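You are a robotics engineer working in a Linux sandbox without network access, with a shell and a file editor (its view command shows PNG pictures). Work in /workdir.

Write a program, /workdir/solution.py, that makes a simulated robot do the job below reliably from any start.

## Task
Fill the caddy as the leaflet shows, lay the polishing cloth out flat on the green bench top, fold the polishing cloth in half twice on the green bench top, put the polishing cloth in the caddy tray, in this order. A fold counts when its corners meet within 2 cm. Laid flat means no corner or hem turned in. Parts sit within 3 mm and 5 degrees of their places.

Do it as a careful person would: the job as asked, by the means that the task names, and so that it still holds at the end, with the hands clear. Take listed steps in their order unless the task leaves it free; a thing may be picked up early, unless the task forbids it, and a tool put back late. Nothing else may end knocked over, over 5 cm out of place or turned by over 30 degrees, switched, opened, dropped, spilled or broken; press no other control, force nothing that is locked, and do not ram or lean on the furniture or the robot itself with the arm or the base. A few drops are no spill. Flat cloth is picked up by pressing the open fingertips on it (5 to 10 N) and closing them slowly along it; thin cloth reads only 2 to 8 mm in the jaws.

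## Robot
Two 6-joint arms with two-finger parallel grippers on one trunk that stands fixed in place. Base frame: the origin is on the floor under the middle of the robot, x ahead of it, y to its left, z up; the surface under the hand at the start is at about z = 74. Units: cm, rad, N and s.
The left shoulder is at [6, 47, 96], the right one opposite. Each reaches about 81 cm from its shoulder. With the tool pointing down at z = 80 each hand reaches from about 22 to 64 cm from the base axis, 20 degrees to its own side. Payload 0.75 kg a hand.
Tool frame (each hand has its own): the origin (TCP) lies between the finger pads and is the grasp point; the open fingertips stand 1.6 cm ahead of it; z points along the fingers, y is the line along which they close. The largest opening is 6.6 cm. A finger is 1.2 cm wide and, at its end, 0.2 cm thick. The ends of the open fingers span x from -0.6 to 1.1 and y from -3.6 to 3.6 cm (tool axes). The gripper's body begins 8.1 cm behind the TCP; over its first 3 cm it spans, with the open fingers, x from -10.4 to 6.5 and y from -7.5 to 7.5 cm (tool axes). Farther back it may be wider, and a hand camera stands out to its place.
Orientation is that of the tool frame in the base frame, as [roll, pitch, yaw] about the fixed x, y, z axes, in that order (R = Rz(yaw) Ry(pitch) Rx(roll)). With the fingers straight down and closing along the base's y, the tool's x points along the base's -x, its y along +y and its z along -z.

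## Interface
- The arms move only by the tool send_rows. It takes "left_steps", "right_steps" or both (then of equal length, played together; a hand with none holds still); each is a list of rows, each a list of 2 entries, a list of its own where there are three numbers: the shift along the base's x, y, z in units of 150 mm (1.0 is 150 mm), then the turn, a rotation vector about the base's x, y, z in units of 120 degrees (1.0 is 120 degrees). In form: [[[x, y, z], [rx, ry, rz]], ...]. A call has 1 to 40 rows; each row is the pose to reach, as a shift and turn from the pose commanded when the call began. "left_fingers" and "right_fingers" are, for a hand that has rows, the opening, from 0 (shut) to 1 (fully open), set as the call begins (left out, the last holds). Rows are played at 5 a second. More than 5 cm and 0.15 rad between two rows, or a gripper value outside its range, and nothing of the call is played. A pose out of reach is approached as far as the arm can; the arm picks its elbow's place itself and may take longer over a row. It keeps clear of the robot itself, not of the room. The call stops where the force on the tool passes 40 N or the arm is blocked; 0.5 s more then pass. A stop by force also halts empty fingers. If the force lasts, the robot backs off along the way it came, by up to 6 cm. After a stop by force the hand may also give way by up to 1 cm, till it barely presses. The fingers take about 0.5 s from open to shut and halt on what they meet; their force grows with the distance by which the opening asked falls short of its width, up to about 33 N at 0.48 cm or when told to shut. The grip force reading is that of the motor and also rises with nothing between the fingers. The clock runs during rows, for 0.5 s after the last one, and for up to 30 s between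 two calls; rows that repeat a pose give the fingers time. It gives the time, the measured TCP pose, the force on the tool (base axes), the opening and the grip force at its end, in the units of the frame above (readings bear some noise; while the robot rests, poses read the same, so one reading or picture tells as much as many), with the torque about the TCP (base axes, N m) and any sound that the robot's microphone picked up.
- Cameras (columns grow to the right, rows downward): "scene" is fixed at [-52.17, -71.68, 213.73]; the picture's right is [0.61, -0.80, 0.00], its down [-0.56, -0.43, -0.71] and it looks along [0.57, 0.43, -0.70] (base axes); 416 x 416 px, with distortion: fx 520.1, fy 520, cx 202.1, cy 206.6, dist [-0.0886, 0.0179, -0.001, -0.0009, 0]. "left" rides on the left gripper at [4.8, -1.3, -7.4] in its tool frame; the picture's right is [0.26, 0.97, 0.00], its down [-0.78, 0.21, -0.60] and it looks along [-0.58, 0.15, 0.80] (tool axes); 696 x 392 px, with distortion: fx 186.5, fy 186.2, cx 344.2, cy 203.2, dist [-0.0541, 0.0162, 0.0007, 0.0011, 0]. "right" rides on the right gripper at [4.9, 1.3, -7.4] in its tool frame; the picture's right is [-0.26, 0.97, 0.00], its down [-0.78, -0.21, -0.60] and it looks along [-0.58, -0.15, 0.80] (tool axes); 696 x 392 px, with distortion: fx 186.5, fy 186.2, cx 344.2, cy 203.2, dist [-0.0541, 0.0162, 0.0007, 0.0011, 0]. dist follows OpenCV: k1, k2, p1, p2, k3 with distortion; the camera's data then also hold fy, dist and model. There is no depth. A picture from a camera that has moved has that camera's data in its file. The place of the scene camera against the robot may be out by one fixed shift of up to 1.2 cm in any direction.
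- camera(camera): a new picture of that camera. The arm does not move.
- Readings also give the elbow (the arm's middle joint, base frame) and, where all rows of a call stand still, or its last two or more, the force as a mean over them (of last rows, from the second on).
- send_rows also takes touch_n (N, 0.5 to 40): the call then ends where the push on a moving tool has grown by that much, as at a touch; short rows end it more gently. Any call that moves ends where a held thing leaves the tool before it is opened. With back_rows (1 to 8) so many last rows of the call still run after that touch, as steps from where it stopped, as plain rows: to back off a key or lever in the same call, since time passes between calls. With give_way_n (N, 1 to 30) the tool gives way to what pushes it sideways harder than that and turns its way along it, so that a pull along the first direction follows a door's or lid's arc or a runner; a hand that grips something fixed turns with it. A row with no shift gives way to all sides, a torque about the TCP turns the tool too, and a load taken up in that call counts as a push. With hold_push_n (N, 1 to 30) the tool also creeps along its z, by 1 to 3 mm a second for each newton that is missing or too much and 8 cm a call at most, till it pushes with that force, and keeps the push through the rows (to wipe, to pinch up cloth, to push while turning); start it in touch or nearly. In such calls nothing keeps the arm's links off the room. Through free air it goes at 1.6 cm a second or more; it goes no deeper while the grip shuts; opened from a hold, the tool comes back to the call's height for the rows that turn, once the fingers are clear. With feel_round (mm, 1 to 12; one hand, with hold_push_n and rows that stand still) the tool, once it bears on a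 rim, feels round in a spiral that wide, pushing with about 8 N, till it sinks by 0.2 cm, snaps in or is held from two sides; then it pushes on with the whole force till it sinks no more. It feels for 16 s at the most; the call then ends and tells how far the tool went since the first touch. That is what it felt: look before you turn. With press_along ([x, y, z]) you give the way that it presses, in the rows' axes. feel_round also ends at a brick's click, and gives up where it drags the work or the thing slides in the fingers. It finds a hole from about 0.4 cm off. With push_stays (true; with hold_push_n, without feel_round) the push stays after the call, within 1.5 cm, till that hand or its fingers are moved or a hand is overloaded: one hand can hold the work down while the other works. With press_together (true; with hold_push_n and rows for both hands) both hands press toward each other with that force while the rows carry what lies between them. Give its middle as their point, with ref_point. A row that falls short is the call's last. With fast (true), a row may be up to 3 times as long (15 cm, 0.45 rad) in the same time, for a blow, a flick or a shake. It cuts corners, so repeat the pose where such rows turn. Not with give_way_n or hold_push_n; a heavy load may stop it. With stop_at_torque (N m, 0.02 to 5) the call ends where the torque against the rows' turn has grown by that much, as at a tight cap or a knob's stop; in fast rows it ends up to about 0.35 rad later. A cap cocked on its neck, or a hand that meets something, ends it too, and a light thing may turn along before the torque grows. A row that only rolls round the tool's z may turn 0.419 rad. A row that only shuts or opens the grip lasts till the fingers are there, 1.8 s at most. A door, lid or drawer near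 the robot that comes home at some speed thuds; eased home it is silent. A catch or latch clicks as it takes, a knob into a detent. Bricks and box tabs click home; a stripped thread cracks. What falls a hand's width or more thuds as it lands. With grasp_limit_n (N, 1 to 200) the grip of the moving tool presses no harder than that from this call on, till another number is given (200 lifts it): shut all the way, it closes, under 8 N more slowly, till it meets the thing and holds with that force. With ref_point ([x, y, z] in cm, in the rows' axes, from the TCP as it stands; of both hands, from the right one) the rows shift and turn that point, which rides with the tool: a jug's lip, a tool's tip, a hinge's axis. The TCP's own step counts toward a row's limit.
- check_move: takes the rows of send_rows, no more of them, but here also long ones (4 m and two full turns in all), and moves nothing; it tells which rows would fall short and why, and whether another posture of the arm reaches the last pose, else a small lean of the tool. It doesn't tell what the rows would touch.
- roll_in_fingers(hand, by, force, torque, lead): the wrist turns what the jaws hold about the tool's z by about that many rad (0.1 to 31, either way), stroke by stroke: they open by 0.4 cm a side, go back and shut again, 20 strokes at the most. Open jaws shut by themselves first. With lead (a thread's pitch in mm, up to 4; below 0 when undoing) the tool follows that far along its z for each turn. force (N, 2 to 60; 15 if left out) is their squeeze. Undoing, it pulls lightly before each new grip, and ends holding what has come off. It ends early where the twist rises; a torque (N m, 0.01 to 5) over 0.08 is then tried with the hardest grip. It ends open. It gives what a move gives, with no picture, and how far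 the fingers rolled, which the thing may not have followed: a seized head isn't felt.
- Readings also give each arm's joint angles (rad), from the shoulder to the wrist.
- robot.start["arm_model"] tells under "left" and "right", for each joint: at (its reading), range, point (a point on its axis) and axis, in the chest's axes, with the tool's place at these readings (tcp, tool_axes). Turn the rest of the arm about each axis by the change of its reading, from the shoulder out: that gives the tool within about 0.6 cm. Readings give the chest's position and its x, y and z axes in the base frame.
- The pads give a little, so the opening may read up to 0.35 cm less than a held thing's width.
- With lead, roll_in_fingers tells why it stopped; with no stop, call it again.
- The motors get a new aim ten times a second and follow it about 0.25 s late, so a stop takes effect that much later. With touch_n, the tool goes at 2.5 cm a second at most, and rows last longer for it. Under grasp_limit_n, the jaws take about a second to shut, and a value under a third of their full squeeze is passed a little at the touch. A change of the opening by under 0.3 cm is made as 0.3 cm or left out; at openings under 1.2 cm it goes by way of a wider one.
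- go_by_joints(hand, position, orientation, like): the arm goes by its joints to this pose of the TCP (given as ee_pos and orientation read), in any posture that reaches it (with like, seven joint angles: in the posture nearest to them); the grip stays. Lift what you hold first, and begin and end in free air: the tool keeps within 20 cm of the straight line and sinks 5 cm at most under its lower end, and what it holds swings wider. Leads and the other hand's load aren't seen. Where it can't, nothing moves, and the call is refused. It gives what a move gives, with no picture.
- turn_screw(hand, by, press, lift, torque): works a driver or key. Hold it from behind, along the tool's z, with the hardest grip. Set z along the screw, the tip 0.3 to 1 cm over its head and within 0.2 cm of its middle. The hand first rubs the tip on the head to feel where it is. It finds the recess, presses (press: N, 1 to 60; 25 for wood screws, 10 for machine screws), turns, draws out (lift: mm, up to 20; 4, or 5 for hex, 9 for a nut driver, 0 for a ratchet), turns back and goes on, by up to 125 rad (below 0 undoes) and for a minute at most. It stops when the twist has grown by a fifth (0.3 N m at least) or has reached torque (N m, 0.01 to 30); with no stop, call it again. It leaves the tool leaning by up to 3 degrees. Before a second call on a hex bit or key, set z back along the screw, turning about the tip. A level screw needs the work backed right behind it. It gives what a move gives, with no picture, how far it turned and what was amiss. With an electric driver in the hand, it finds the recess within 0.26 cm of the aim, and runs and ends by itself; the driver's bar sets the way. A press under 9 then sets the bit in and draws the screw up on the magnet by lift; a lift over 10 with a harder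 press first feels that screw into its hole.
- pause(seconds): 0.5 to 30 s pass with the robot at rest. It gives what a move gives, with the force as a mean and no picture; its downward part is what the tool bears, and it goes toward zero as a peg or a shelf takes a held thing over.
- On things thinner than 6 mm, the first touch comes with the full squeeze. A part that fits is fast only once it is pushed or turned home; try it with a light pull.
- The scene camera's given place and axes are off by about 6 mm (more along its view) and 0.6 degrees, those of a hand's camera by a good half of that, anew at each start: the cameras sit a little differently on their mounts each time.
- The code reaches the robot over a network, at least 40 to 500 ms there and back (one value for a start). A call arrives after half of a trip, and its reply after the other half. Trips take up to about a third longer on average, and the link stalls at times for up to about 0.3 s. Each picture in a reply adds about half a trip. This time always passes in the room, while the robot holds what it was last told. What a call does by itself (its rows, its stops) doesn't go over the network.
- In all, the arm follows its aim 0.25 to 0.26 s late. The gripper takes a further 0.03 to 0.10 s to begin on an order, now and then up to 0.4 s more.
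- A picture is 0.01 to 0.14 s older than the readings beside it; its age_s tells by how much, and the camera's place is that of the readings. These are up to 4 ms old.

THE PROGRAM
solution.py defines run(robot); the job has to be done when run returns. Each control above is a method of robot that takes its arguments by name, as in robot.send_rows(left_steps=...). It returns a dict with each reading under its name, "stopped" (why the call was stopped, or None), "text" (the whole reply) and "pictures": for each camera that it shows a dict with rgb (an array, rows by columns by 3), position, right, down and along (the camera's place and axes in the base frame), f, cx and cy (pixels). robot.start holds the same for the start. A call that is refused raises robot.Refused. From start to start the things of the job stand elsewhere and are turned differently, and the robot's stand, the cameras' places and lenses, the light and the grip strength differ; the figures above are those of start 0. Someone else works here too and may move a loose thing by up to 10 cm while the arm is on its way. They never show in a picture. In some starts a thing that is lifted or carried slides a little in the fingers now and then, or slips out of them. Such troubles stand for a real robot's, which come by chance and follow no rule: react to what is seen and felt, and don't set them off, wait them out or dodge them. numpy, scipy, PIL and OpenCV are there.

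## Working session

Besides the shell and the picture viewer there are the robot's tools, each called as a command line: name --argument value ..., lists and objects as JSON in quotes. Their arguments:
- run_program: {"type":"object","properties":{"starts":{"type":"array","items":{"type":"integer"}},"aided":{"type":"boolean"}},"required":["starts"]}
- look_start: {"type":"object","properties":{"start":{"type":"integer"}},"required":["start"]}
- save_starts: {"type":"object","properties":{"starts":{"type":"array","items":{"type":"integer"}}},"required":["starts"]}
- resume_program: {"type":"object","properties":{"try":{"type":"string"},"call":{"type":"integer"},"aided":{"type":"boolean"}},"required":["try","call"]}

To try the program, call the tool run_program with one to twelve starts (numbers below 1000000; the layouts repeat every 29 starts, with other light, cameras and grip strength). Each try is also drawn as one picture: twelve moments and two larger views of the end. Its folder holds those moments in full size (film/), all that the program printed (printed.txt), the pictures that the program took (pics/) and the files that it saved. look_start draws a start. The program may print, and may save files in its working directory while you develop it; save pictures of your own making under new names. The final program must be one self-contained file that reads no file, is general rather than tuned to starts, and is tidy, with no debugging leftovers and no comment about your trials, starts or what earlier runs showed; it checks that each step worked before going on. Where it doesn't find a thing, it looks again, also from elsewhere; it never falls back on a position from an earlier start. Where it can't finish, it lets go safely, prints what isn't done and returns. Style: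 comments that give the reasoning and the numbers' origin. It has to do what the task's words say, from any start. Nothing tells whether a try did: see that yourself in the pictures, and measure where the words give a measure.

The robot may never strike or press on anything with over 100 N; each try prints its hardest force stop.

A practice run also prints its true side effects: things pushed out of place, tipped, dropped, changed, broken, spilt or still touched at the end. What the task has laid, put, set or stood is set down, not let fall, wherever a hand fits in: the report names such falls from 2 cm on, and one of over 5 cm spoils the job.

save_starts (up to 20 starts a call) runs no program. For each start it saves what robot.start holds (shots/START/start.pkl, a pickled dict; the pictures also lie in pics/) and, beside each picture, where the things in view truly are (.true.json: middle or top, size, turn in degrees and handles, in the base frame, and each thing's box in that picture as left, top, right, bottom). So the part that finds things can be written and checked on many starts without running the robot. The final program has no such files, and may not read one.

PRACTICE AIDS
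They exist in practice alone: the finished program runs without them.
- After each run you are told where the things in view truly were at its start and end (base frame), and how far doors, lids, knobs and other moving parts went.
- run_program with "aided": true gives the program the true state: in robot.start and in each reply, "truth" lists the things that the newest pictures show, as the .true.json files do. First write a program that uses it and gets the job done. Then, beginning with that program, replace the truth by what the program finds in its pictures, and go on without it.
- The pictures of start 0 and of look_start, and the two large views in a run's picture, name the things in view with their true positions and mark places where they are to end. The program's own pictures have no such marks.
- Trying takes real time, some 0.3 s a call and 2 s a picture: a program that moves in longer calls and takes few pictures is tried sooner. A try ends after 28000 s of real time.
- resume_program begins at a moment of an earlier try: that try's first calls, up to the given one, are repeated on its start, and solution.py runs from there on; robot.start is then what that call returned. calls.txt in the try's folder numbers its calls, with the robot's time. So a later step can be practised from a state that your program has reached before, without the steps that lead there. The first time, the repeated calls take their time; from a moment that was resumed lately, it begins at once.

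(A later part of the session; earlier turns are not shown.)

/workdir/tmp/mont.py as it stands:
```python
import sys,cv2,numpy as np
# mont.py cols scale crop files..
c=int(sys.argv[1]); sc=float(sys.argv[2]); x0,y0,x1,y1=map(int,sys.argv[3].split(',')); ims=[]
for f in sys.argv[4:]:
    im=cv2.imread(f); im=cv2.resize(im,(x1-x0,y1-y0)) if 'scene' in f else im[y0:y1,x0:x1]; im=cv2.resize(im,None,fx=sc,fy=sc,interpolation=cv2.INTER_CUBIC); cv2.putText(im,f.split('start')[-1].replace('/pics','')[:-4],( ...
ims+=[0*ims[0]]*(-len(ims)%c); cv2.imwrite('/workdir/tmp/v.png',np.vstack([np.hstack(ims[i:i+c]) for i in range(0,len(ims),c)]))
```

resume_program --try "034_start482" --call 149 --aided true

```text
start 482: the program ran to its end; ended at 405 s after 39 calls; force stops 0; side effects: polishing cloth is still touched; picture: runs/041_start482/film.png
truly, at the start (base frame, cm): lemon oil bottle middle [50.4, 42.7, 79.9], turned 168.0 degrees; paste wax jar middle [51.6, 35.4, 78.2], turned -148.0 degrees; nut lubricant stick middle [36.6, 48.6, 75.0], turned -3.0 degrees; lacquer gloss bottle middle [57.1, 50.9, 75.6], turned 176.0 degrees; string cleaner bottle middle [66.1, 36.6, 76.6], turned 118.0 degrees; polishing cloth middle [43.0, -33.9, 76.1], its own corners [[38.2, -29.5, 74.1], [34.2, -37.4, 74.4], [49.4, -34.6, 74.1], [48.4, -23.7, 74.1]], 21% lying open; green bench top top [64.8, -1.5, 74.0], turned 90.0 degrees; caddy tray top [40.3, 19.0, 74.6], turned -90.0 degrees; care caddy middle [44.3, 19.0, 75.6], turned -90.0 degrees; brown work board middle [45.9, 38.4, 74.6], turned -94.0 degrees; caddy leaflet middle [78.0, 25.5, 87.3], turned -92.0 degrees
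truly, at the end (base frame, cm): lemon oil bottle middle [50.4, 42.7, 79.9], turned 168.0 degrees; paste wax jar middle [51.6, 35.4, 78.2], turned -148.0 degrees; nut lubricant stick middle [36.6, 48.6, 75.0], turned -3.0 degrees; lacquer gloss bottle middle [57.1, 50.9, 75.6], turned 176.0 degrees; string cleaner bottle middle [66.1, 36.6, 76.6], turned 118.0 degrees; polishing cloth middle [44.0, -12.2, 74.5], its own corners [[60.3, -17.7, 74.2], [28.9, -19.0, 75.8], [29.8, -19.2, 78.8], [60.0, -19.0, 74.3]], 48% lying open; green bench top top [64.8, -1.5, 74.0], turned 90.0 degrees; caddy tray top [40.3, 19.0, 74.6], turned -90.0 degrees; brown work board middle [45.9, 38.4, 74.6], turned -94.0 degrees; care caddy middle [44.3, 19.0, 75.6], turned -90.0 degrees
```

```bash
cd /workdir; cut -c1-200 runs/041_start482/log.txt; python3 tmp/mont.py 4 1.05 170,60,500,330 $(ls runs/041_start482/pics/*right.png | tail -8)
```

```text
LOOK fold1 7 360.3 2 0.52 [32.03, 16.08, 31.78, 15.55] 0.77 T[[61.3,-17.0,0.2],[29.8,-17.4,0.1],[29.8,-17.7,0.3],[61.1,-18.1,0.1]] open 0.51 top 75.6
  end right 9 [0.4, -0.4] 0.9800000190734863 [30.62, -17.26, 74.2] 8.59 [0.91, 0.42, 2.16, -0.16, 0.32, 2.56]
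  down [0.1, 0.38, 4.59, 10.2] T[[61.3,-17.0,0.2],[29.9,-17.4,0.0],[29.7,-17.6,0.1],[61.1,-18.1,0.1]] open 0.51 top 75.6
  dragged [0.99, 0.37, 4.59, 10.3] T[[61.3,-17.0,0.2],[30.3,-16.5,0.0],[30.2,-16.7,0.1],[61.1,-18.1,0.1]] open 0.5 top 75.6
  step [1.93, 0.4, 2.81, 12.2] T[[61.2,-17.0,0.2],[30.3,-15.6,0.0],[30.2,-15.8,0.1],[61.0,-18.2,0.2]] open 0.49 top 75.8
  step [2.7, 0.42, 1.55, 10.5] T[[61.2,-17.0,0.2],[30.3,-15.1,0.0],[30.2,-15.1,0.1],[61.0,-18.2,0.3]] open 0.48 top 75.9
  step [3.41, 0.46, 0.55, 9.1] T[[61.2,-17.0,0.2],[30.3,-15.2,0.1],[30.1,-13.8,0.2],[61.0,-18.2,0.3]] open 0.48 top 76.0
  creased [3.43, 0.45, 0.55, 8.6] T[[61.2,-17.0,0.2],[30.3,-15.2,0.1],[30.1,-13.8,0.2],[61.0,-18.2,0.3]] open 0.48 top 76.0
  left T[[61.2,-17.0,0.2],[30.0,-16.0,0.1],[29.6,-15.7,0.2],[60.9,-18.2,0.3]] open 0.5 top 76.2
  down [-0.94, 0.13, 4.59, 6.9] T[[61.2,-17.0,0.2],[30.0,-16.0,0.1],[29.6,-15.7,0.2],[60.9,-18.2,0.3]] open 0.5 top 76.2
  shut [1.49, 0.35, 0.22, 8.9] 403.1 T[[61.3,-16.9,0.2],[29.8,-16.0,0.2],[30.4,-16.9,3.3],[61.0,-18.2,0.3]] open 0.5 top 77.3
  up 0.22 T[[60.6,-16.8,0.2],[29.3,-18.5,1.8],[30.2,-18.7,4.8],[60.4,-18.1,0.3]] open 0.48 top 78.8
```

View /workdir/tmp/v.png

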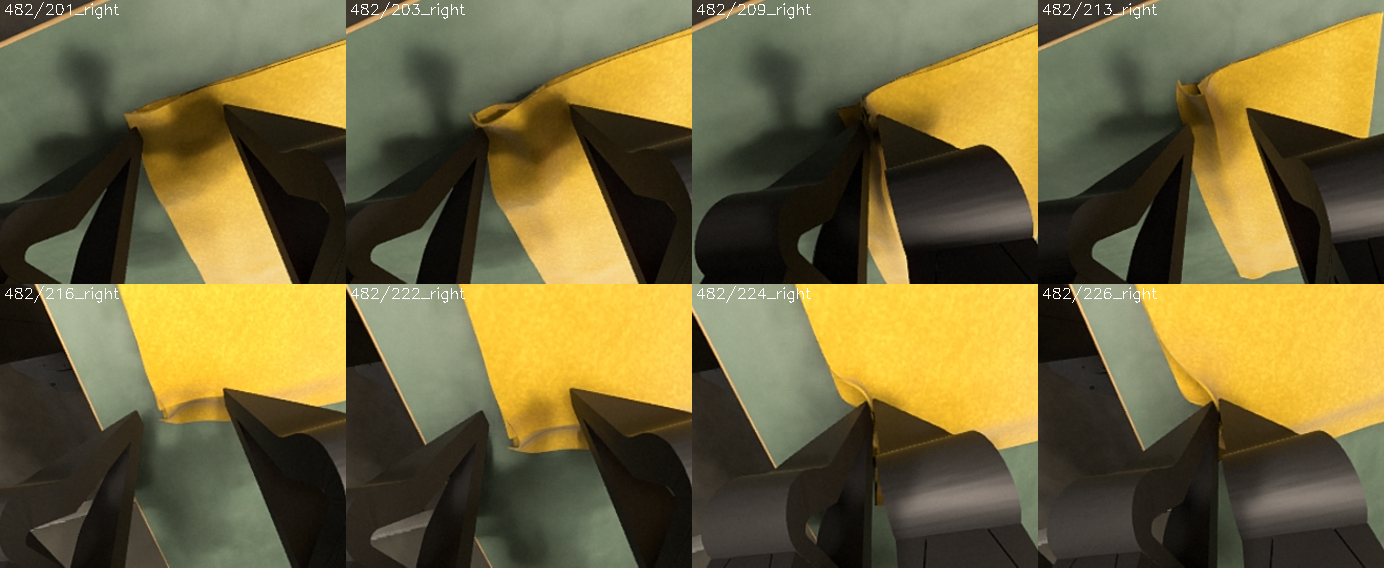

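```bash
cd /workdir
wc -l src/*.py; cat src/l_fold.py; cat tmp/y.py tmp/r.py tmp/e19.py b2.sh
```

```text
   375 src/a_geom.py
   163 src/b_view.py
   180 src/c_caddy.py
    24 src/cam.py
   339 src/d_bottle.py
    76 src/dbg.py
   146 src/e_scene.py
    37 src/expbase.py
   167 src/f_plan.py
   129 src/g_work.py
   212 src/h_fill.py
   147 src/i_cloth.py
   291 src/j_hands.py
   299 src/k_spread.py
    33 src/kin.py
   188 src/l_fold.py
  2806 total


# ---------------------------------------------------------------- folding the cloth

LEAN = 0.45                           # outward, it keeps the hands apart as they hold the folded cloth


class Folding(Spreading):
    """Folds the spread cloth twice and lays it in the tray, always holding it with both hands."""

    def sighted(self, pinch, outline, ends):
        """The pinch, moved to where the hand's own camera shows its side of the cloth to be."""
        if not np.isfinite(self.rate(pinch)):
            raise Trouble(f"the {pinch.arm.name} hand can't reach the cloth's side")
        view = self.hover(pinch, 8)
        shifts, fits = zip(*(outline.shift_in(view, end, 13.0) for end in ends))
        aside = outline.shift_in(view, pinch.tip, 6.0)[0] @ pinch.inward
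        say("  sighted", pinch.arm.name, self.rig.robot.n, shifts[0][:2], shifts[1][:2], aside, fits, pinch.spot, np.degrees(pinch.tilt))
        if fits[1] < 0.5 or norm(shifts[1]) > 2:
            raise Trouble("the cloth is not where it was")
        line = unit(ends[1] - ends[0])
        return pinch.moved(pinch.tip + line * (np.mean(shifts, axis=0) @ line) + pinch.inward * aside)

    def take_sides(self, outline, pinches):
        """Make a pinch on the left and on the right side at once, so that neither drags the cloth."""
        corners = outline.quadrangle()[0]
        pinches = [self.sighted(pinches[i], outline, corners[[i, 3 - i]]) for i in (1, 0)][::-1]
        empty = pinches
        for bias in BIASES:
            if self.pinch_up(*empty, bias=bias):
                return pinches
            empty = [pinch for pinch in pinches if not self.holds(pinch.arm)]
            for pinch in empty:
                self.rig.jaws(pinch.arm, pinch.opening)
        raise Trouble("the cloth's sides couldn't be pinched up")

    def fold_once(self, outline):
        """Fold to a strip along x, with the fold on the left.

        Lifted by the middles of two hems, the halves hang side by side and are drawn out on each other.
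        """
        corners, opening, drag = outline.quadrangle()[0], V["w1"], 3
        middles = [far + unit(near - far) * (SIDE / 2 - less) for (near, far), less in ((corners[[0, 3]], 0), (corners[[1, 2]], 0))]
        line = unit(middles[1] - middles[0])
        left, right = self.take_sides(outline, [
            Pinch(arm, middle, line * arm.side, middle + line * arm.side * 1.4, heading(line), opening)
            for arm, middle in zip(self.rig.arms, middles)])
        length, way = (SIDE - opening) / 2, toward(-90)
        ends = [np.array([NEAR_X + 3.0 + along, -2.5 - opening / 2, BENCH_Z])
                for along in (0, norm(right.spot - left.spot) + 0.3)]
        self.lay([glide(end, way, length, drag) + [end + 0.9 * UP] for end in ends], (0, 0))
        self.release({arm: -3 * way for arm in self.rig.arms})
        self.near = (ends[0] + ends[1]) / 2 + 6 * way

    def at_end(self, arm, outline, line, aside, bite, opening, dip, lean):
        """A pinch along the line on the cloth's near end, so far aside from the hand's own corner."""
        inward = np.cross(line, UP) * arm.side
        corner = outline.quadrangle()[0][int(arm is self.right)]
        # The corner itself is rounded, so the end is measured a little way from it.
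        abreast = outline.points[np.abs((outline.points - corner) @ inward - max(aside, 1.8)) < 0.8]
        edge = corner + inward * aside + line * ((abreast - corner) @ line).min()
        # Turned a little, the right hand keeps its camera off the left one's.
        yaw = heading(line) + arm.side * np.pi / 2 + 0.08 * (arm is self.right)
        pinch = Pinch(arm, edge, line, edge + line * bite, yaw, opening, dip, lean)
        if not np.isfinite(self.rate(pinch)):
            raise Trouble(f"the {arm.name} hand can't reach the cloth's end")
        shift, fit = outline.shift_in(self.hover(pinch), edge + inward * max(1.8 - aside, 0), 5.5)
        say("  end", arm.name, self.rig.robot.n, shift[:2], fit, pinch.spot, np.degrees(pinch.tilt), arm.inverse(pinch.pose))
        if fit < 0.5 or norm(shift) > 2.5:
            raise Trouble("the cloth is not where it was")
        return pinch.moved(edge + shift)

    def scoop_at(self, arm, outline, line, aside, dip, lean):
        """A scoop on the cloth's near end, whose outer fingertip starts 0.6 cm before that."""
        return self.at_end(arm, outline, line, aside, np.cos(dip) * SCOOP / 2 - 0.6, SCOOP, dip, lean)

    def scoop(self, pinches, steps=(3.5, 2.5, 1.5)):
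        """Shut the jaws step by step; between steps the hand sinks, which keeps its outer fingertip down."""
        self.touch_down(pinches)
        self.press(pinches, 1, 5)
        say("  down", [tipz(p) for p in pinches])
        for opening in steps:
            self.press(pinches, opening / SCOOP, 3, sink=0.15)
            say("  step", [tipz(p) for p in pinches])
        self.press(pinches, 0, 3)
        say("  shut", [tipz(p) for p in pinches], self.rig.robot.t)

    def take_corners(self, scoop):
        """Scoop up both layers beside their corners.

        A fingertip rides over a flat hem, and a pinch takes the top layer alone. But a fingertip
        that bears on the corners drags both along, and the hems before it rise as an arch.
        """
        arm, along = scoop.arm, np.cross(UP, scoop.inward)
        pleat = Pinch(arm, scoop.tip, along, scoop.tip + scoop.inward * V["on"] + along * V["wp"] / 2, heading(scoop.inward), V["wp"], V["dipp"])
        self.work.go(arm, lifted(pleat.pose, 4), opening=pleat.opening)
        self.touch_down([pleat])
        self.press([pleat], 1, 4)
        say("  down", tipz(pleat), true_cloth(self)); self.rig.look(arm)
        self.press([pleat], 1, 4, slide=-V["drag"])
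        say("  dragged", tipz(pleat), true_cloth(self)); self.rig.look(arm)
        for share in V["shares"]:
            self.press([pleat], share, 2, sink=0.1)
            say("  step", tipz(pleat), true_cloth(self))
        self.rig.shut(arm); self.rig.look(arm)
        say("  creased", tipz(pleat), true_cloth(self))
        scoop = scoop.moved(scoop.tip + along * ((tips_of(arm.pose) - scoop.tip) @ along - V["ahead"]))
        self.lines({arm: [lifted(arm.pose, 0.8)]}, 5)
        self.rig.jaws(arm, 3.0)
        self.lines({arm: [lifted(arm.pose, 4)]}, 9); self.rig.look(arm)
        say("  left", true_cloth(self))
        self.work.go(arm, lifted(scoop.pose, 4), opening=scoop.opening); self.rig.look(arm)
        self.touch_down([scoop]); self.press([scoop], 1, 3)
        say("  down", tipz(scoop), true_cloth(self)); self.rig.look(arm)
        self.press([scoop], 0, 4)
        say("  shut", tipz(scoop), self.rig.robot.t, true_cloth(self)); self.rig.look(arm)

    def fold_again(self, outline):
        """Turn the strip's near end over onto its far one, to a square with that fold toward the robot."""
        corners = outline.quadrangle()[0]
        line = unit(corners[2:].sum(0) - corners[:2].sum(0))
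        w = V["w2"]
        hems = self.at_end(self.right, outline, line, V["aside"], w / 2 - V["out"], w, V["dip2"], 0.15)
        self.take_corners(hems)
        self.rig.move(self.right, (self.right.pose[0] + UP * 2 + np.cross(line, UP) * 1.5 - line, self.right.pose[1]), speed=6, hold=1)
        say("  up", self.right.width, true_cloth(self)); self.rig.look(self.right)
        if V.get("stop"): raise Abort()  # say(
        fold = self.scoop_at(self.left, outline, line, 0.8, 0.17, LEAN)
        self.scoop([fold])
        place = at_height(tips_of(self.right.pose), BENCH_Z)
        span = (fold.hold - place) @ np.cross(UP, line)

        def lead(spots, turn, speed, hold=1):
            self.carry({arm: [(spot + flat(turn + np.pi / 2) * span * (arm is self.left), turn + arm.side * np.pi / 2)
                              for spot in np.array(spots)] for arm in self.rig.arms}, speed, hold, LEAN)

        lead([place + 1.5 * line + 6 * UP], heading(line), 7)
        say("  lifted", self.rig.robot.n, self.left.width, self.right.width, true_cloth(self)); self.rig.look(self.left); self.rig.look(self.right)
        # The far end is out of the left hand's reach, so the strip is drawn nearer first.
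        x, y = self.scene.front - 2.3, place[1]
        lead([(x + 3.5, y, BENCH_Z + 8), (x, y, BENCH_Z + 10.5)], 0, 9)
        say("  dragged", true_cloth(self))
        lead([(x + 4, y, BENCH_Z + 12), (x + 10, y, BENCH_Z + 11.5)], 0, 9, 3)
        corner, turn = self.far_end(x + 16)
        end = corner + rot_z(turn) @ [-V["in"], 3.0, 0]
        lead([end - short * flat(turn) + up * UP for short, up in ((7, 8), (2, 4), (0, 1))], turn, 7, 2)
        say("  laid", end, tips_of(self.right.pose), true_cloth(self)); self.rig.look(self.left); self.rig.look(self.right)
        # The near fingers pass high enough to tip the end over without dragging it.
        self.release({arm: 3.5 * flat(turn) for arm in self.rig.arms}, 4.5, ((0.3, 0.9), (1, 0.9)))
        say("  released", true_cloth(self))
        self.near = corner + [-8, 8, 0]

    def far_end(self, beyond):
        """The right corner of the strip's far end, and that end's turn, as the right hand sees them."""
        outline = Outline([self.rig.look(self.right)], self.scene)
        outline.views = [self.rig.last_view if 0 else self.rig.look(self.left)]; dump(self, outline, "apex")  # say(
        points = outline.points[~outline.hidden & (outline.points[:, 0] > beyond)]
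        if len(points) < 40:
            raise Trouble("the strip's far end was not seen")
        left, right = (at_height(points[(points @ toward(way)).argmax()], BENCH_Z) for way in (45, -45))
        say("  far", self.rig.robot.n, left, right, true_cloth(self))
        return right, np.clip(heading(left - right) - np.pi / 2, -0.15, 0.15)

    def put_in_tray(self, outline):
        """Take the square by the middle of its left side, and draw it over the caddy's wall."""
        arm, caddy, corners, dip = self.left, self.scene.caddy, outline.quadrangle()[0], V["dip"]
        line, place = unit(corners[3] - corners[0]), (corners[0] + corners[3]) / 2
        inward = np.cross(line, UP)
        abreast = outline.points[np.abs((outline.points - place) @ line) < 1.0]
        edge = place + inward * ((abreast - place) @ inward).min()
        pinch = Pinch(arm, edge, inward, edge + inward * (np.cos(dip) * V["w3"] / 2 - 0.6), heading(line), V["w3"], dip)
        say("  side", self.rate(pinch), pinch.spot, pinch.tilt, arm.inverse(pinch.pose))
        pinch = pinch.moved(edge + inward * (outline.shift_in(self.hover(pinch), edge, 6)[0] @ inward))
        self.touch_down([pinch]); self.press([pinch], 1, 5); say("  down", tipz(pinch)); self.rig.look(arm)
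        if V["shove"]: self.press([pinch], 1, 4, slide=-V["shove"]); say("  shoved", tipz(pinch), true_cloth(self)); self.rig.look(arm)
        self.press([pinch], 0, 4); say("  shut", tipz(pinch), true_cloth(self)); self.rig.look(arm)
        start = at_height(tips_of(arm.pose), BENCH_Z)
        self.carry({arm: [(start + 2.5 * UP, heading(line))]}, 6, lean=dip)
        say("  up", arm.width, true_cloth(self)); self.rig.look(arm)
        if V.get("stop") == 3: raise Abort()  # say(
        wall, h = -CADDY_HALF[1], V["h"]
        for way in ([start + [0, 1.0, h - 1], in_caddy(caddy, (TRAY_X, wall + 1, h))], [in_caddy(caddy, (TRAY_X, wall + 7, h))],
                    [in_caddy(caddy, (TRAY_X, y, z)) for y, z in ((3, 4.5), (6.3, 2.6), (6.8, 1.8))]):
            self.carry({arm: [(spot, caddy[2]) for spot in way]}, 7, lean=0.2)
            say("  drawn", tips_of(arm.pose), true_cloth(self)); self.rig.look(); self.rig.look(arm)
        self.release({arm: toward(90)}, 1.8, ((0.5, 0.4), (1, 1.2)))
        say("  in tray", true_cloth(self))
V = {"w1": 4.5, "w2": 4.5, "in": 1.5, "aside": 0.8, "out": 1.0, "on": 1.2, "drag": 1.0, "ahead": 0.4, "wp": 4.5, "dipp": 0.1, "shares": (0.66, 0.33, 0), "dip2": 0.2, "dip": 0.25, "w3": 5.0, "shove": 1.0, "h": 7}  # say(
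def seat(w):
    for b in w.scene.bottles: b.base,b.axis,b.seated=w.scene.hole(b),UP,True
def experiment(w,F):
    V['stop']=1; F.near=F.spot(45,13,0); O=F.look('fold1')
    F.fold_again(O); O=F.look('fold2'); F.put_in_tray(O); F.view_of(F.left,[40,19,74],26)
RUN=int(os.path.basename(os.getcwd())[:3]) if os.path.basename(os.getcwd())[:3].isdigit() else int(os.environ.get('RUN',19))
def resumed(robot,cal,cy):
    robot.start['pictures']={c:robot.camera(camera=c)['pictures'][c] for c in('left','right')}
    w=Workplace(robot)
    for a,(o,m) in zip(w.rig.arms,cal[0]): a.offsets,a.mount=np.array(o),np.array(m); a.goal=a.pose
    w.scene=Scene(w.rig.arms,np.array(cal[1])); w.scene.front=24.8
    robot.frame=(w.scene.caddy.copy(),np.array([44.3,cy,74]),np.eye(3))
    return w,Folding(w)
def grab(F,p,steps=1,scoop=0.0,dip=0.0):
    """pinch with options; returns the spot where the jaws ended"""
    a=p.arm; pose=on_tips(p.spot,rot_of(np.cross(p.across,UP)*dip)@p.pose[1]); pose=lifted(pose,dip*p.opening/2-(.1 if dip else 0))
    F.lines({a:[lifted(pose,1.2)]},9,hold=1); F.rig.settle(a,lifted(pose,1.2),.25,2); F.lines({a:[lifted(pose,-.15)]},4,hold=1,free=False)
    F.press([p],1,5); say('  pressed',tips_of(a.pose)-p.spot,a.force[2])
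    for k in range(steps):
        F.press([p],1-(k+1)/steps,3,slide=-scoop*p.opening/2/steps); say('   step',a.width,a.grip,tips_of(a.pose)-p.spot,F.rig.robot.t)
    say('  shut',true_cloth(F)); F.lines({a:[lifted(a.pose,2.5)]},6,hold=1); say('  up',a.width,a.grip,true_cloth(F))
CAL=[[([-0.00255, -0.00234, 0.00928, -0.03808, 0.01309, 0.04958], [-0.08832, 0.22305, -0.02794, -0.00614, -0.00121, -0.00085]), ([0.01649, -0.00275, -0.00483, -0.01813, -0.0139, 0.0219], [0.21473, 0.11439, 0.1387, 0.00138, 0.00067, 0.0002])], [44.1882, 19.6898, 0.0124]]
def main(robot):
    w,F=resumed(robot,CAL,19); seat(w); F.near=F.spot(43,15,0)
    try: experiment(w,F)
    except Abort: pass
def seat(w):
    for b in w.scene.bottles: b.base,b.axis,b.seated=w.scene.hole(b),UP,True
#!/bin/sh
cat tmp/r.py tmp/e19.py tmp/y.py > tmp/e.py; ./build.sh tmp/e.py
```

```bash
cd /workdir; cat src/j_hands.py
```

```text
# ---------------------------------------------------------------- handling the cloth

TOUCH_Z = BENCH_Z + 0.2               # of a fingertip that touches the cloth
PINCH = 4.0                           # the opening that a pinch begins with
INSET = 1.2                           # how far inside a corner the outer fingertip stands
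SCOOP = 4.5                           # the opening that a scoop begins with
BIASES = (0.0, -0.012, 0.012)         # the calibration may leave the hand half a degree off level
PRESS = dict(hold_push_n=7, press_along=[0, 0, -1])       # within the 5 to 10 N that cloth asks for


def on_tips(spot, rot):
    """The tool pose whose fingertips' lowest edge is at the spot."""
    return spot - rot @ [0.25 + 0.85 * np.clip(-5 * rot[2, 0], -1, 1), 0, TIP], rot


def tips_of(pose):
    return pose[0] + pose[1][:, 2] * TIP


def yaw_of(rot):
    """The heading that a tilted hand has when it is set upright."""
    return heading(turn_onto(rot[:, 2], -UP) @ rot[:, 1]) - np.pi / 2


def hands_gap(a, b):
    """The least distance between two hands at these poses."""
    balls = hand_balls(PINCH)
    one, other = (p + balls[:, :3] @ rot.T for p, rot in (a, b))
    return (norm(one[:, None] - other) - balls[:, 3] - balls[:, 3:]).min()


def glide(end, trailing, length, drag):
    """The way to its end for a hold on hanging cloth of this length, which is laid out trailing.

    The numbers are those of a chain drawn over a rough top, so the cloth stays just taut; its
    lower edge is dragged a little as well, which rolls out what has landed turned under.
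    """
    return [end + trailing * (length * ahead + drag * undragged) + UP * length * height
            for height, ahead, undragged in ((1.03, 1, 1), (0.87, 0.67, 0.7), (0.66, 0.4, 0.5),
                                             (0.38, 0.16, 0.25), (0.17, 0.05, 0.08))]


class Pinch:
    """One hand pinching the cloth near a point of its outline, where the cloth runs inward.

    With both fingertips on the cloth, the top layer comes up as a pleat. With a dip, the hand
    leans so that only its outer fingertip is down, beside the edge: that scoops up all layers.
    """

    def __init__(self, arm, tip, inward, spot, yaw, opening, dip=0.0, lean=0.0):
        self.arm, self.tip, self.inward, self.spot = arm, tip, inward, at_height(spot, TOUCH_Z)
        self.yaw, self.opening, self.dip, self.lean = yaw, opening, dip, lean
        across = flat(yaw + np.pi / 2)
        self.across = across if across @ inward > 0 else -across
        self.fingers = self.spot + np.outer([1, -1], self.across) * opening / 2      # inner, outer
        # The place on the flat cloth that the shut fingertips hold.
        self.hold = at_height(self.spot if dip else self.fingers[0], BENCH_Z)
        # To reach farther, the hand tilts about the jaws' line, which keeps the fingertips' heights.
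        bearing = arm.bearing(spot)
        for self.tilt in np.arange(lean, 0.85, 0.07):
            rot = rot_of(np.cross(self.across, UP) * dip) @ tool(yaw, self.tilt * np.sign(np.cos(yaw - bearing)))
            self.pose = on_tips(self.spot + UP * max(np.sin(abs(dip)) * opening / 2 - 0.1 * (dip > 0), 0), rot)
            if arm.reaches(lifted(self.pose, 6)) and arm.reaches((self.pose[0] + 0.5 * flat(bearing), self.pose[1])):
                break

    def moved(self, tip, inward=None):
        """The same pinch for the cloth lying with its tip elsewhere, and perhaps turned."""
        turn = 0.0 if inward is None else heading(inward) - heading(self.inward)
        return Pinch(self.arm, tip, rot_z(turn) @ self.inward, tip + rot_z(turn) @ (self.spot - self.tip),
                     self.yaw + turn, self.opening, self.dip, self.lean)


class Handling:
    """Looking at the cloth, pinching it up, carrying it and letting it go."""

    def __init__(self, work):
        self.work, self.rig, self.scene = work, work.rig, work.scene
        self.left, self.right = work.left, work.right

    def view_of(self, arm, target, distance=42):
        """A picture with the target in the middle of the part that the fingers leave free."""
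        bearing = arm.bearing(target)
        target = at_height(target, BENCH_Z) - flat(bearing) * 0.07 * distance
        for tilt in (5, 15, 25, 35, 45, 55, 65):
            pose = aimed(target, distance, bearing, tilt)
            if arm.reaches(pose):
                break
        self.work.go(arm, pose, opening=0, speed=26)
        self.rig.last_view = self.rig.look(arm); return self.rig.last_view  # say(
        return self.rig.look(arm)

    def survey(self, near):
        """The cloth's outline, from as many views as it takes to see all of it."""
        views, targets = [], []
        elsewhere = [np.array([x, self.scene.caddy[1] + y, BENCH_Z]) for y in (-50, -28, -72) for x in (36, 56)]
        for _ in range(8):
            targets.append(at_height(near, BENCH_Z))
            views.append(self.view_of(self.right, near))
            outline = Outline(views, self.scene)
            unseen = outline.points[outline.hidden] if outline.area > 40 else np.array(elsewhere)
            gaps = norm(unseen[:, None] - targets).min(1)
            if gaps.max(initial=0) < 5:
                break
            # Aimed beyond the hidden stretch, the next view shows what the cloth has there.
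            near = unseen[gaps.argmax()] + 4 * unit(unseen[gaps.argmax()] - outline.middle) * (outline.area > 40)
        outline.views = views  # say(
        if outline.area <= 40:
            raise Trouble("the cloth was not found on the bench")
        return outline

    def rate(self, pinch):
        """How awkward a pinch is; infinite if it can't be made."""
        cost = 0.5 * posture_cost(pinch.arm, pinch.pose, 6, 0.22, 2.88) + 1.5 * pinch.tilt
        cost += 0.15 * abs(wrap(pinch.yaw - pinch.arm.bearing(pinch.spot)))
        if not np.isfinite(cost) or pinch.fingers[:, 0].min() < self.scene.front + 0.5:
            return np.inf
        balls = hand_balls(pinch.opening)
        gap = self.scene.clearance([lifted(pinch.pose, 0.5)], balls[balls[:, 2] < -0.9])[0]
        return cost if gap > 0.8 and self.scene.caddy_distance(pinch.fingers).min() > 1.2 else np.inf

    def choices(self, arm, tip, inward, spots, opening=PINCH, ending=None):
        """(cost, pinch) for each of (spot, the jaws' line, cost), with the hand either way round.

        ending is the tip and inward direction that the cloth is to be laid down with.
        """
        found = []
        for spot, across, cost in spots:
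            for side in (1, -1):
                pinch = Pinch(arm, tip, inward, spot, heading(across) + side * np.pi / 2, opening)
                total = cost + self.rate(pinch) + (self.rate(pinch.moved(*ending)) if ending else 0)
                if np.isfinite(total):
                    # It should be possible still if the cloth is found a little farther away.
                    found.append((total + min(self.rate(pinch.moved(tip + 1.5 * flat(arm.bearing(tip)))), 3.0), pinch))
        return found

    def at_corner(self, arm, outline, tip, inward, inset=INSET):
        """The choices with both fingertips on a corner; along its diagonal they often slide over it."""
        near = (tip + grid(*[np.arange(-9, 9.1, 0.2)] * 2, 0.0)).reshape(-1, 3)
        spots = []
        for turn in np.arange(-1.6, 1.3, 0.4):
            across = flat(heading(inward) + turn)
            fingers = near + across * PINCH / 2 * np.array([1, -1])[:, None, None]
            depth = np.minimum(outline.depth(fingers), fingers[..., 0] - self.scene.front).min(0)
            spot = near[(norm(near - tip) + 10 * np.maximum(0.7 * inset - depth, 0)).argmin()]
            spots.append((spot, across, abs(abs(turn) - 0.8)))
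        return self.choices(arm, tip, inward, spots)

    @staticmethod
    def best_of(*choices, beside=None):
        """The best pinches, one from each hand's choices, that keep the hands clear of each other."""
        for picks in sorted(product(*choices), key=lambda picks: sum(cost for cost, _ in picks)):
            poses = [pinch.pose for _, pinch in picks] + ([beside] if beside else [])
            if len(poses) < 2 or min(hands_gap(lifted(poses[0], up), poses[1]) for up in (-2, 2)) > 3:
                return [pinch for _, pinch in picks]
        raise Trouble("the hands can't reach the cloth")

    def hover(self, pinch, height=6):
        self.work.go(pinch.arm, self.scene.raised(pinch.arm, pinch.pose, height), opening=pinch.opening)
        return self.rig.look(pinch.arm)

    def press(self, pinches, opened, rows, slide=0.0, dips=(0.0, 0.0), sink=0.0, apart=0.0, **options):
        """Bear on the bench with the jaws set to a share of their opening, sliding outward by slide.

        The hands lean farther outward by dips, about their wrists, whose joints stick least.
        """
        options = {**PRESS, **options}
        for pinch, dip in zip(pinches, dips):
            turn = np.cross(pinch.across, UP) * dip
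            shift = np.cross(turn, pinch.pose[1][:, 2] * WRIST_TO_TCP)
            way = np.array([0, apart * pinch.arm.side, -sink]) - slide * pinch.across
            options[pinch.arm.name + "_steps"] = [
                [((shift + way * min(row / 3, 1)) / 15).tolist(), (turn / np.radians(120)).tolist()]
                for row in range(1, rows + 1)]
            options[pinch.arm.name + "_fingers"] = min(opened * pinch.opening / MAX_OPENING, 1.0)
        self.rig.update(self.rig.robot.send_rows(**options))
        for pinch in pinches:
            pinch.arm.lead = np.zeros(6)
            pinch.arm.resync()
            pinch.arm.goal = pinch.arm.pose

    def lines(self, ways, speed, **options):
        """Straight moves of the hands in step, as {arm: [poses]}."""
        return self.rig.play({arm: arm.line(*poses, speed=speed) for arm, poses in ways.items()}, **options)

    def touch_down(self, pinches):
        """Come down onto the cloth from 1.2 cm above; creeping alone, a joint might stick."""
        if not all(np.isfinite(posture_cost(p.arm, p.pose, 0, 0.18, 2.92)) for p in pinches):
            raise Trouble("the cloth is out of reach")
        self.lines({p.arm: [lifted(p.pose, 1.2)] for p in pinches}, 9, hold=1)
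        for pinch in pinches:
            self.rig.settle(pinch.arm, lifted(pinch.pose, 1.2), 0.25, 2)
        self.lines({p.arm: [lifted(p.pose, -0.15)] for p in pinches}, 4, hold=1, free=False)

    def level(self, pinches, opened, bias=0.0):
        """Bear on the bench with both fingertips: a degree off level, one is above the thin cloth."""
        for rows in (4, 3, 3, 3):
            lines = [p.arm.pose[1][:, 1] * np.sign(p.arm.pose[1][:, 1] @ p.across) for p in pinches]
            lacks = np.array([p.dip + bias - np.arcsin(line[2]) for p, line in zip(pinches, lines)])
            say("   level", np.degrees(lacks))
            if rows == 3 and np.abs(lacks).max() < 0.005:
                break
            self.press(pinches, opened, rows, dips=lacks * (np.abs(lacks) > 0.003))

    def pinch_up(self, *pinches, bias=0.0):
        """Press the open fingertips down, shut them along the cloth and tell whether they hold it."""
        self.touch_down(pinches)
        self.level(pinches, 1, bias)
        say("  pressed", [(p.arm.pose[0] - p.pose[0], p.arm.force[2]) for p in pinches])
        self.press(pinches, 0, 4)
        say("  shut", [(p.arm.pose[0] - p.pose[0], p.arm.width, p.arm.grip) for p in pinches])
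        self.lines({p.arm: [lifted(p.pose, 2.2)] for p in pinches}, 6, hold=1)
        say("  up", [p.arm.width for p in pinches], self.rig.robot.t, true_cloth(self))
        return all(self.holds(pinch.arm) for pinch in pinches)

    def take(self, pinch, outline, radius=5.0):
        """Make a pinch where the hand's own camera shows its place to be, and return it."""
        planned = pinch
        for bias in BIASES:
            shift, fit = outline.shift_in(self.hover(pinch), planned.tip, radius, pinch.tip - planned.tip)
            pinch = planned.moved(planned.tip + shift)
            say("  hover", pinch.arm.name, self.rig.robot.n, shift[:2], fit, "yaw", np.degrees([pinch.yaw, pinch.tilt, heading(pinch.across) - heading(pinch.inward)]).round(), true_tip(self, pinch.tip))
            if fit < 0.3:
                raise Trouble("the cloth is not where it was")
            if self.pinch_up(pinch, bias=bias):
                return pinch
        raise Trouble("the cloth couldn't be pinched up")

    @staticmethod
    def holds(arm):
        """Empty jaws read 0.00 and one layer of the cloth 0.06 cm."""
        return 0.03 < arm.width < 2.5

    @staticmethod
    def holding(arm, spot, yaw, lean):
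        """Joint angles that bring the fingertips to the spot, tilted by lean or as the reach asks, or None."""
        bearing = arm.bearing(spot)
        best = (np.inf, None)
        for tilt in np.arange(lean, 1.9, 0.05):
            # Kept in the arm's own plane, the hand passes smoothly through the straight wrist.
            rot = tool(bearing, tilt, np.clip(wrap(bearing - yaw), -2.7, 2.7))
            q = arm.inverse((spot - rot[:, 2] * TIP, rot))
            if q is not None and arm.within_limits(q):
                best = min(best, (tilt + 4 * max(0.7 - q[2], 0), q), key=lambda b: b[0])
        return best[1]

    def carry(self, ways, speed=14.0, hold=1, lean=0.0):
        """Lead the hands in step along {arm: [(fingertips' spot, heading), ...]}."""
        qs = {}
        for arm, way in ways.items():
            keys = np.array([[*spot, arm.bearing(spot) + wrap(turn - arm.bearing(spot)), lean]
                             for spot, turn in [(tips_of(arm.pose), yaw_of(arm.pose[1])), *way]])
            keys[0, 4] = max(np.arccos(np.clip(-arm.pose[1][2, 2], -1, 1)), lean)
            dense = np.vstack([np.linspace(a, b, 9)[1:] for a, b in zip(keys, keys[1:])])
            path = [self.holding(arm, key[:3], *key[3:]) for key in dense]
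            if any(q is None for q in path):
                raise Trouble(f"the {arm.name} hand can't reach as far as the cloth is to go")
            qs[arm] = np.array([arm.angles] + path)
        spans = [[max(norm(b[0] - a[0]) / (speed / 5), norm(vector_of(b[1] @ a[1].T)) / 0.11, 1e-6)
                  for a, b in zip(map(arm.forward, q), map(arm.forward, q[1:]))] for arm, q in qs.items()]
        ends = np.r_[0, np.cumsum(np.max(spans, axis=0))]
        shares = np.pad(np.linspace(0, ends[-1], int(ends[-1]) + 2), (3, 4), "edge")
        # Averaged over a second, the hanging cloth's period, the way doesn't set it swinging.
        paths = {arm: np.array([np.convolve(np.interp(shares, ends, column), [0.2] * 5, "valid")
                                for column in q.T]).T for arm, q in qs.items()}
        stopped = self.rig.play(paths, hold=hold)
        if stopped and any(norm(arm.pose[0] - arm.forward(q[-1])[0]) > 1.5 for arm, q in qs.items()):
            raise Trouble(f"the hands were stopped: {stopped}")
        if not all(self.holds(arm) for arm in ways):
            raise Trouble("the cloth has slipped out")

    def undo(self, *pinches):
        """Set pinches down where they belong and open them while pressing, which draws the pleat out.

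        The shut jaws hold the cloth where the inner fingertip took it, so that one is to stay put.
        """
        shut = [pinch.moved(pinch.tip + pinch.fingers[0] - pinch.spot) for pinch in pinches]
        self.touch_down(shut)
        self.level(shut, 0)
        self.press(shut, 1.1, 5, slide=0.5 + shut[0].opening / 2, apart=0.3)
        say("  undone", [(p.arm.pose[0] - p.pose[0], p.arm.width) for p in pinches])
        self.lines({p.arm: [self.scene.raised(p.arm, p.arm.pose, 7)] for p in shut}, 10)

    def release(self, outwards, opening=2.4, steps=((0.6, 0.1), (1, 0.6))):
        """Open {arm: shift} and draw back by that much, in steps of (share, rise): that lays the held fold over."""
        for arm in outwards:
            self.rig.jaws(arm, opening)
        self.rig.play({arm: arm.swing(*[self.scene.raised(arm, (arm.goal[0] + way * out, arm.goal[1]), up)
                                        for out, up in (*steps, (1, 7))], speed=8)
                       for arm, way in outwards.items()})
```

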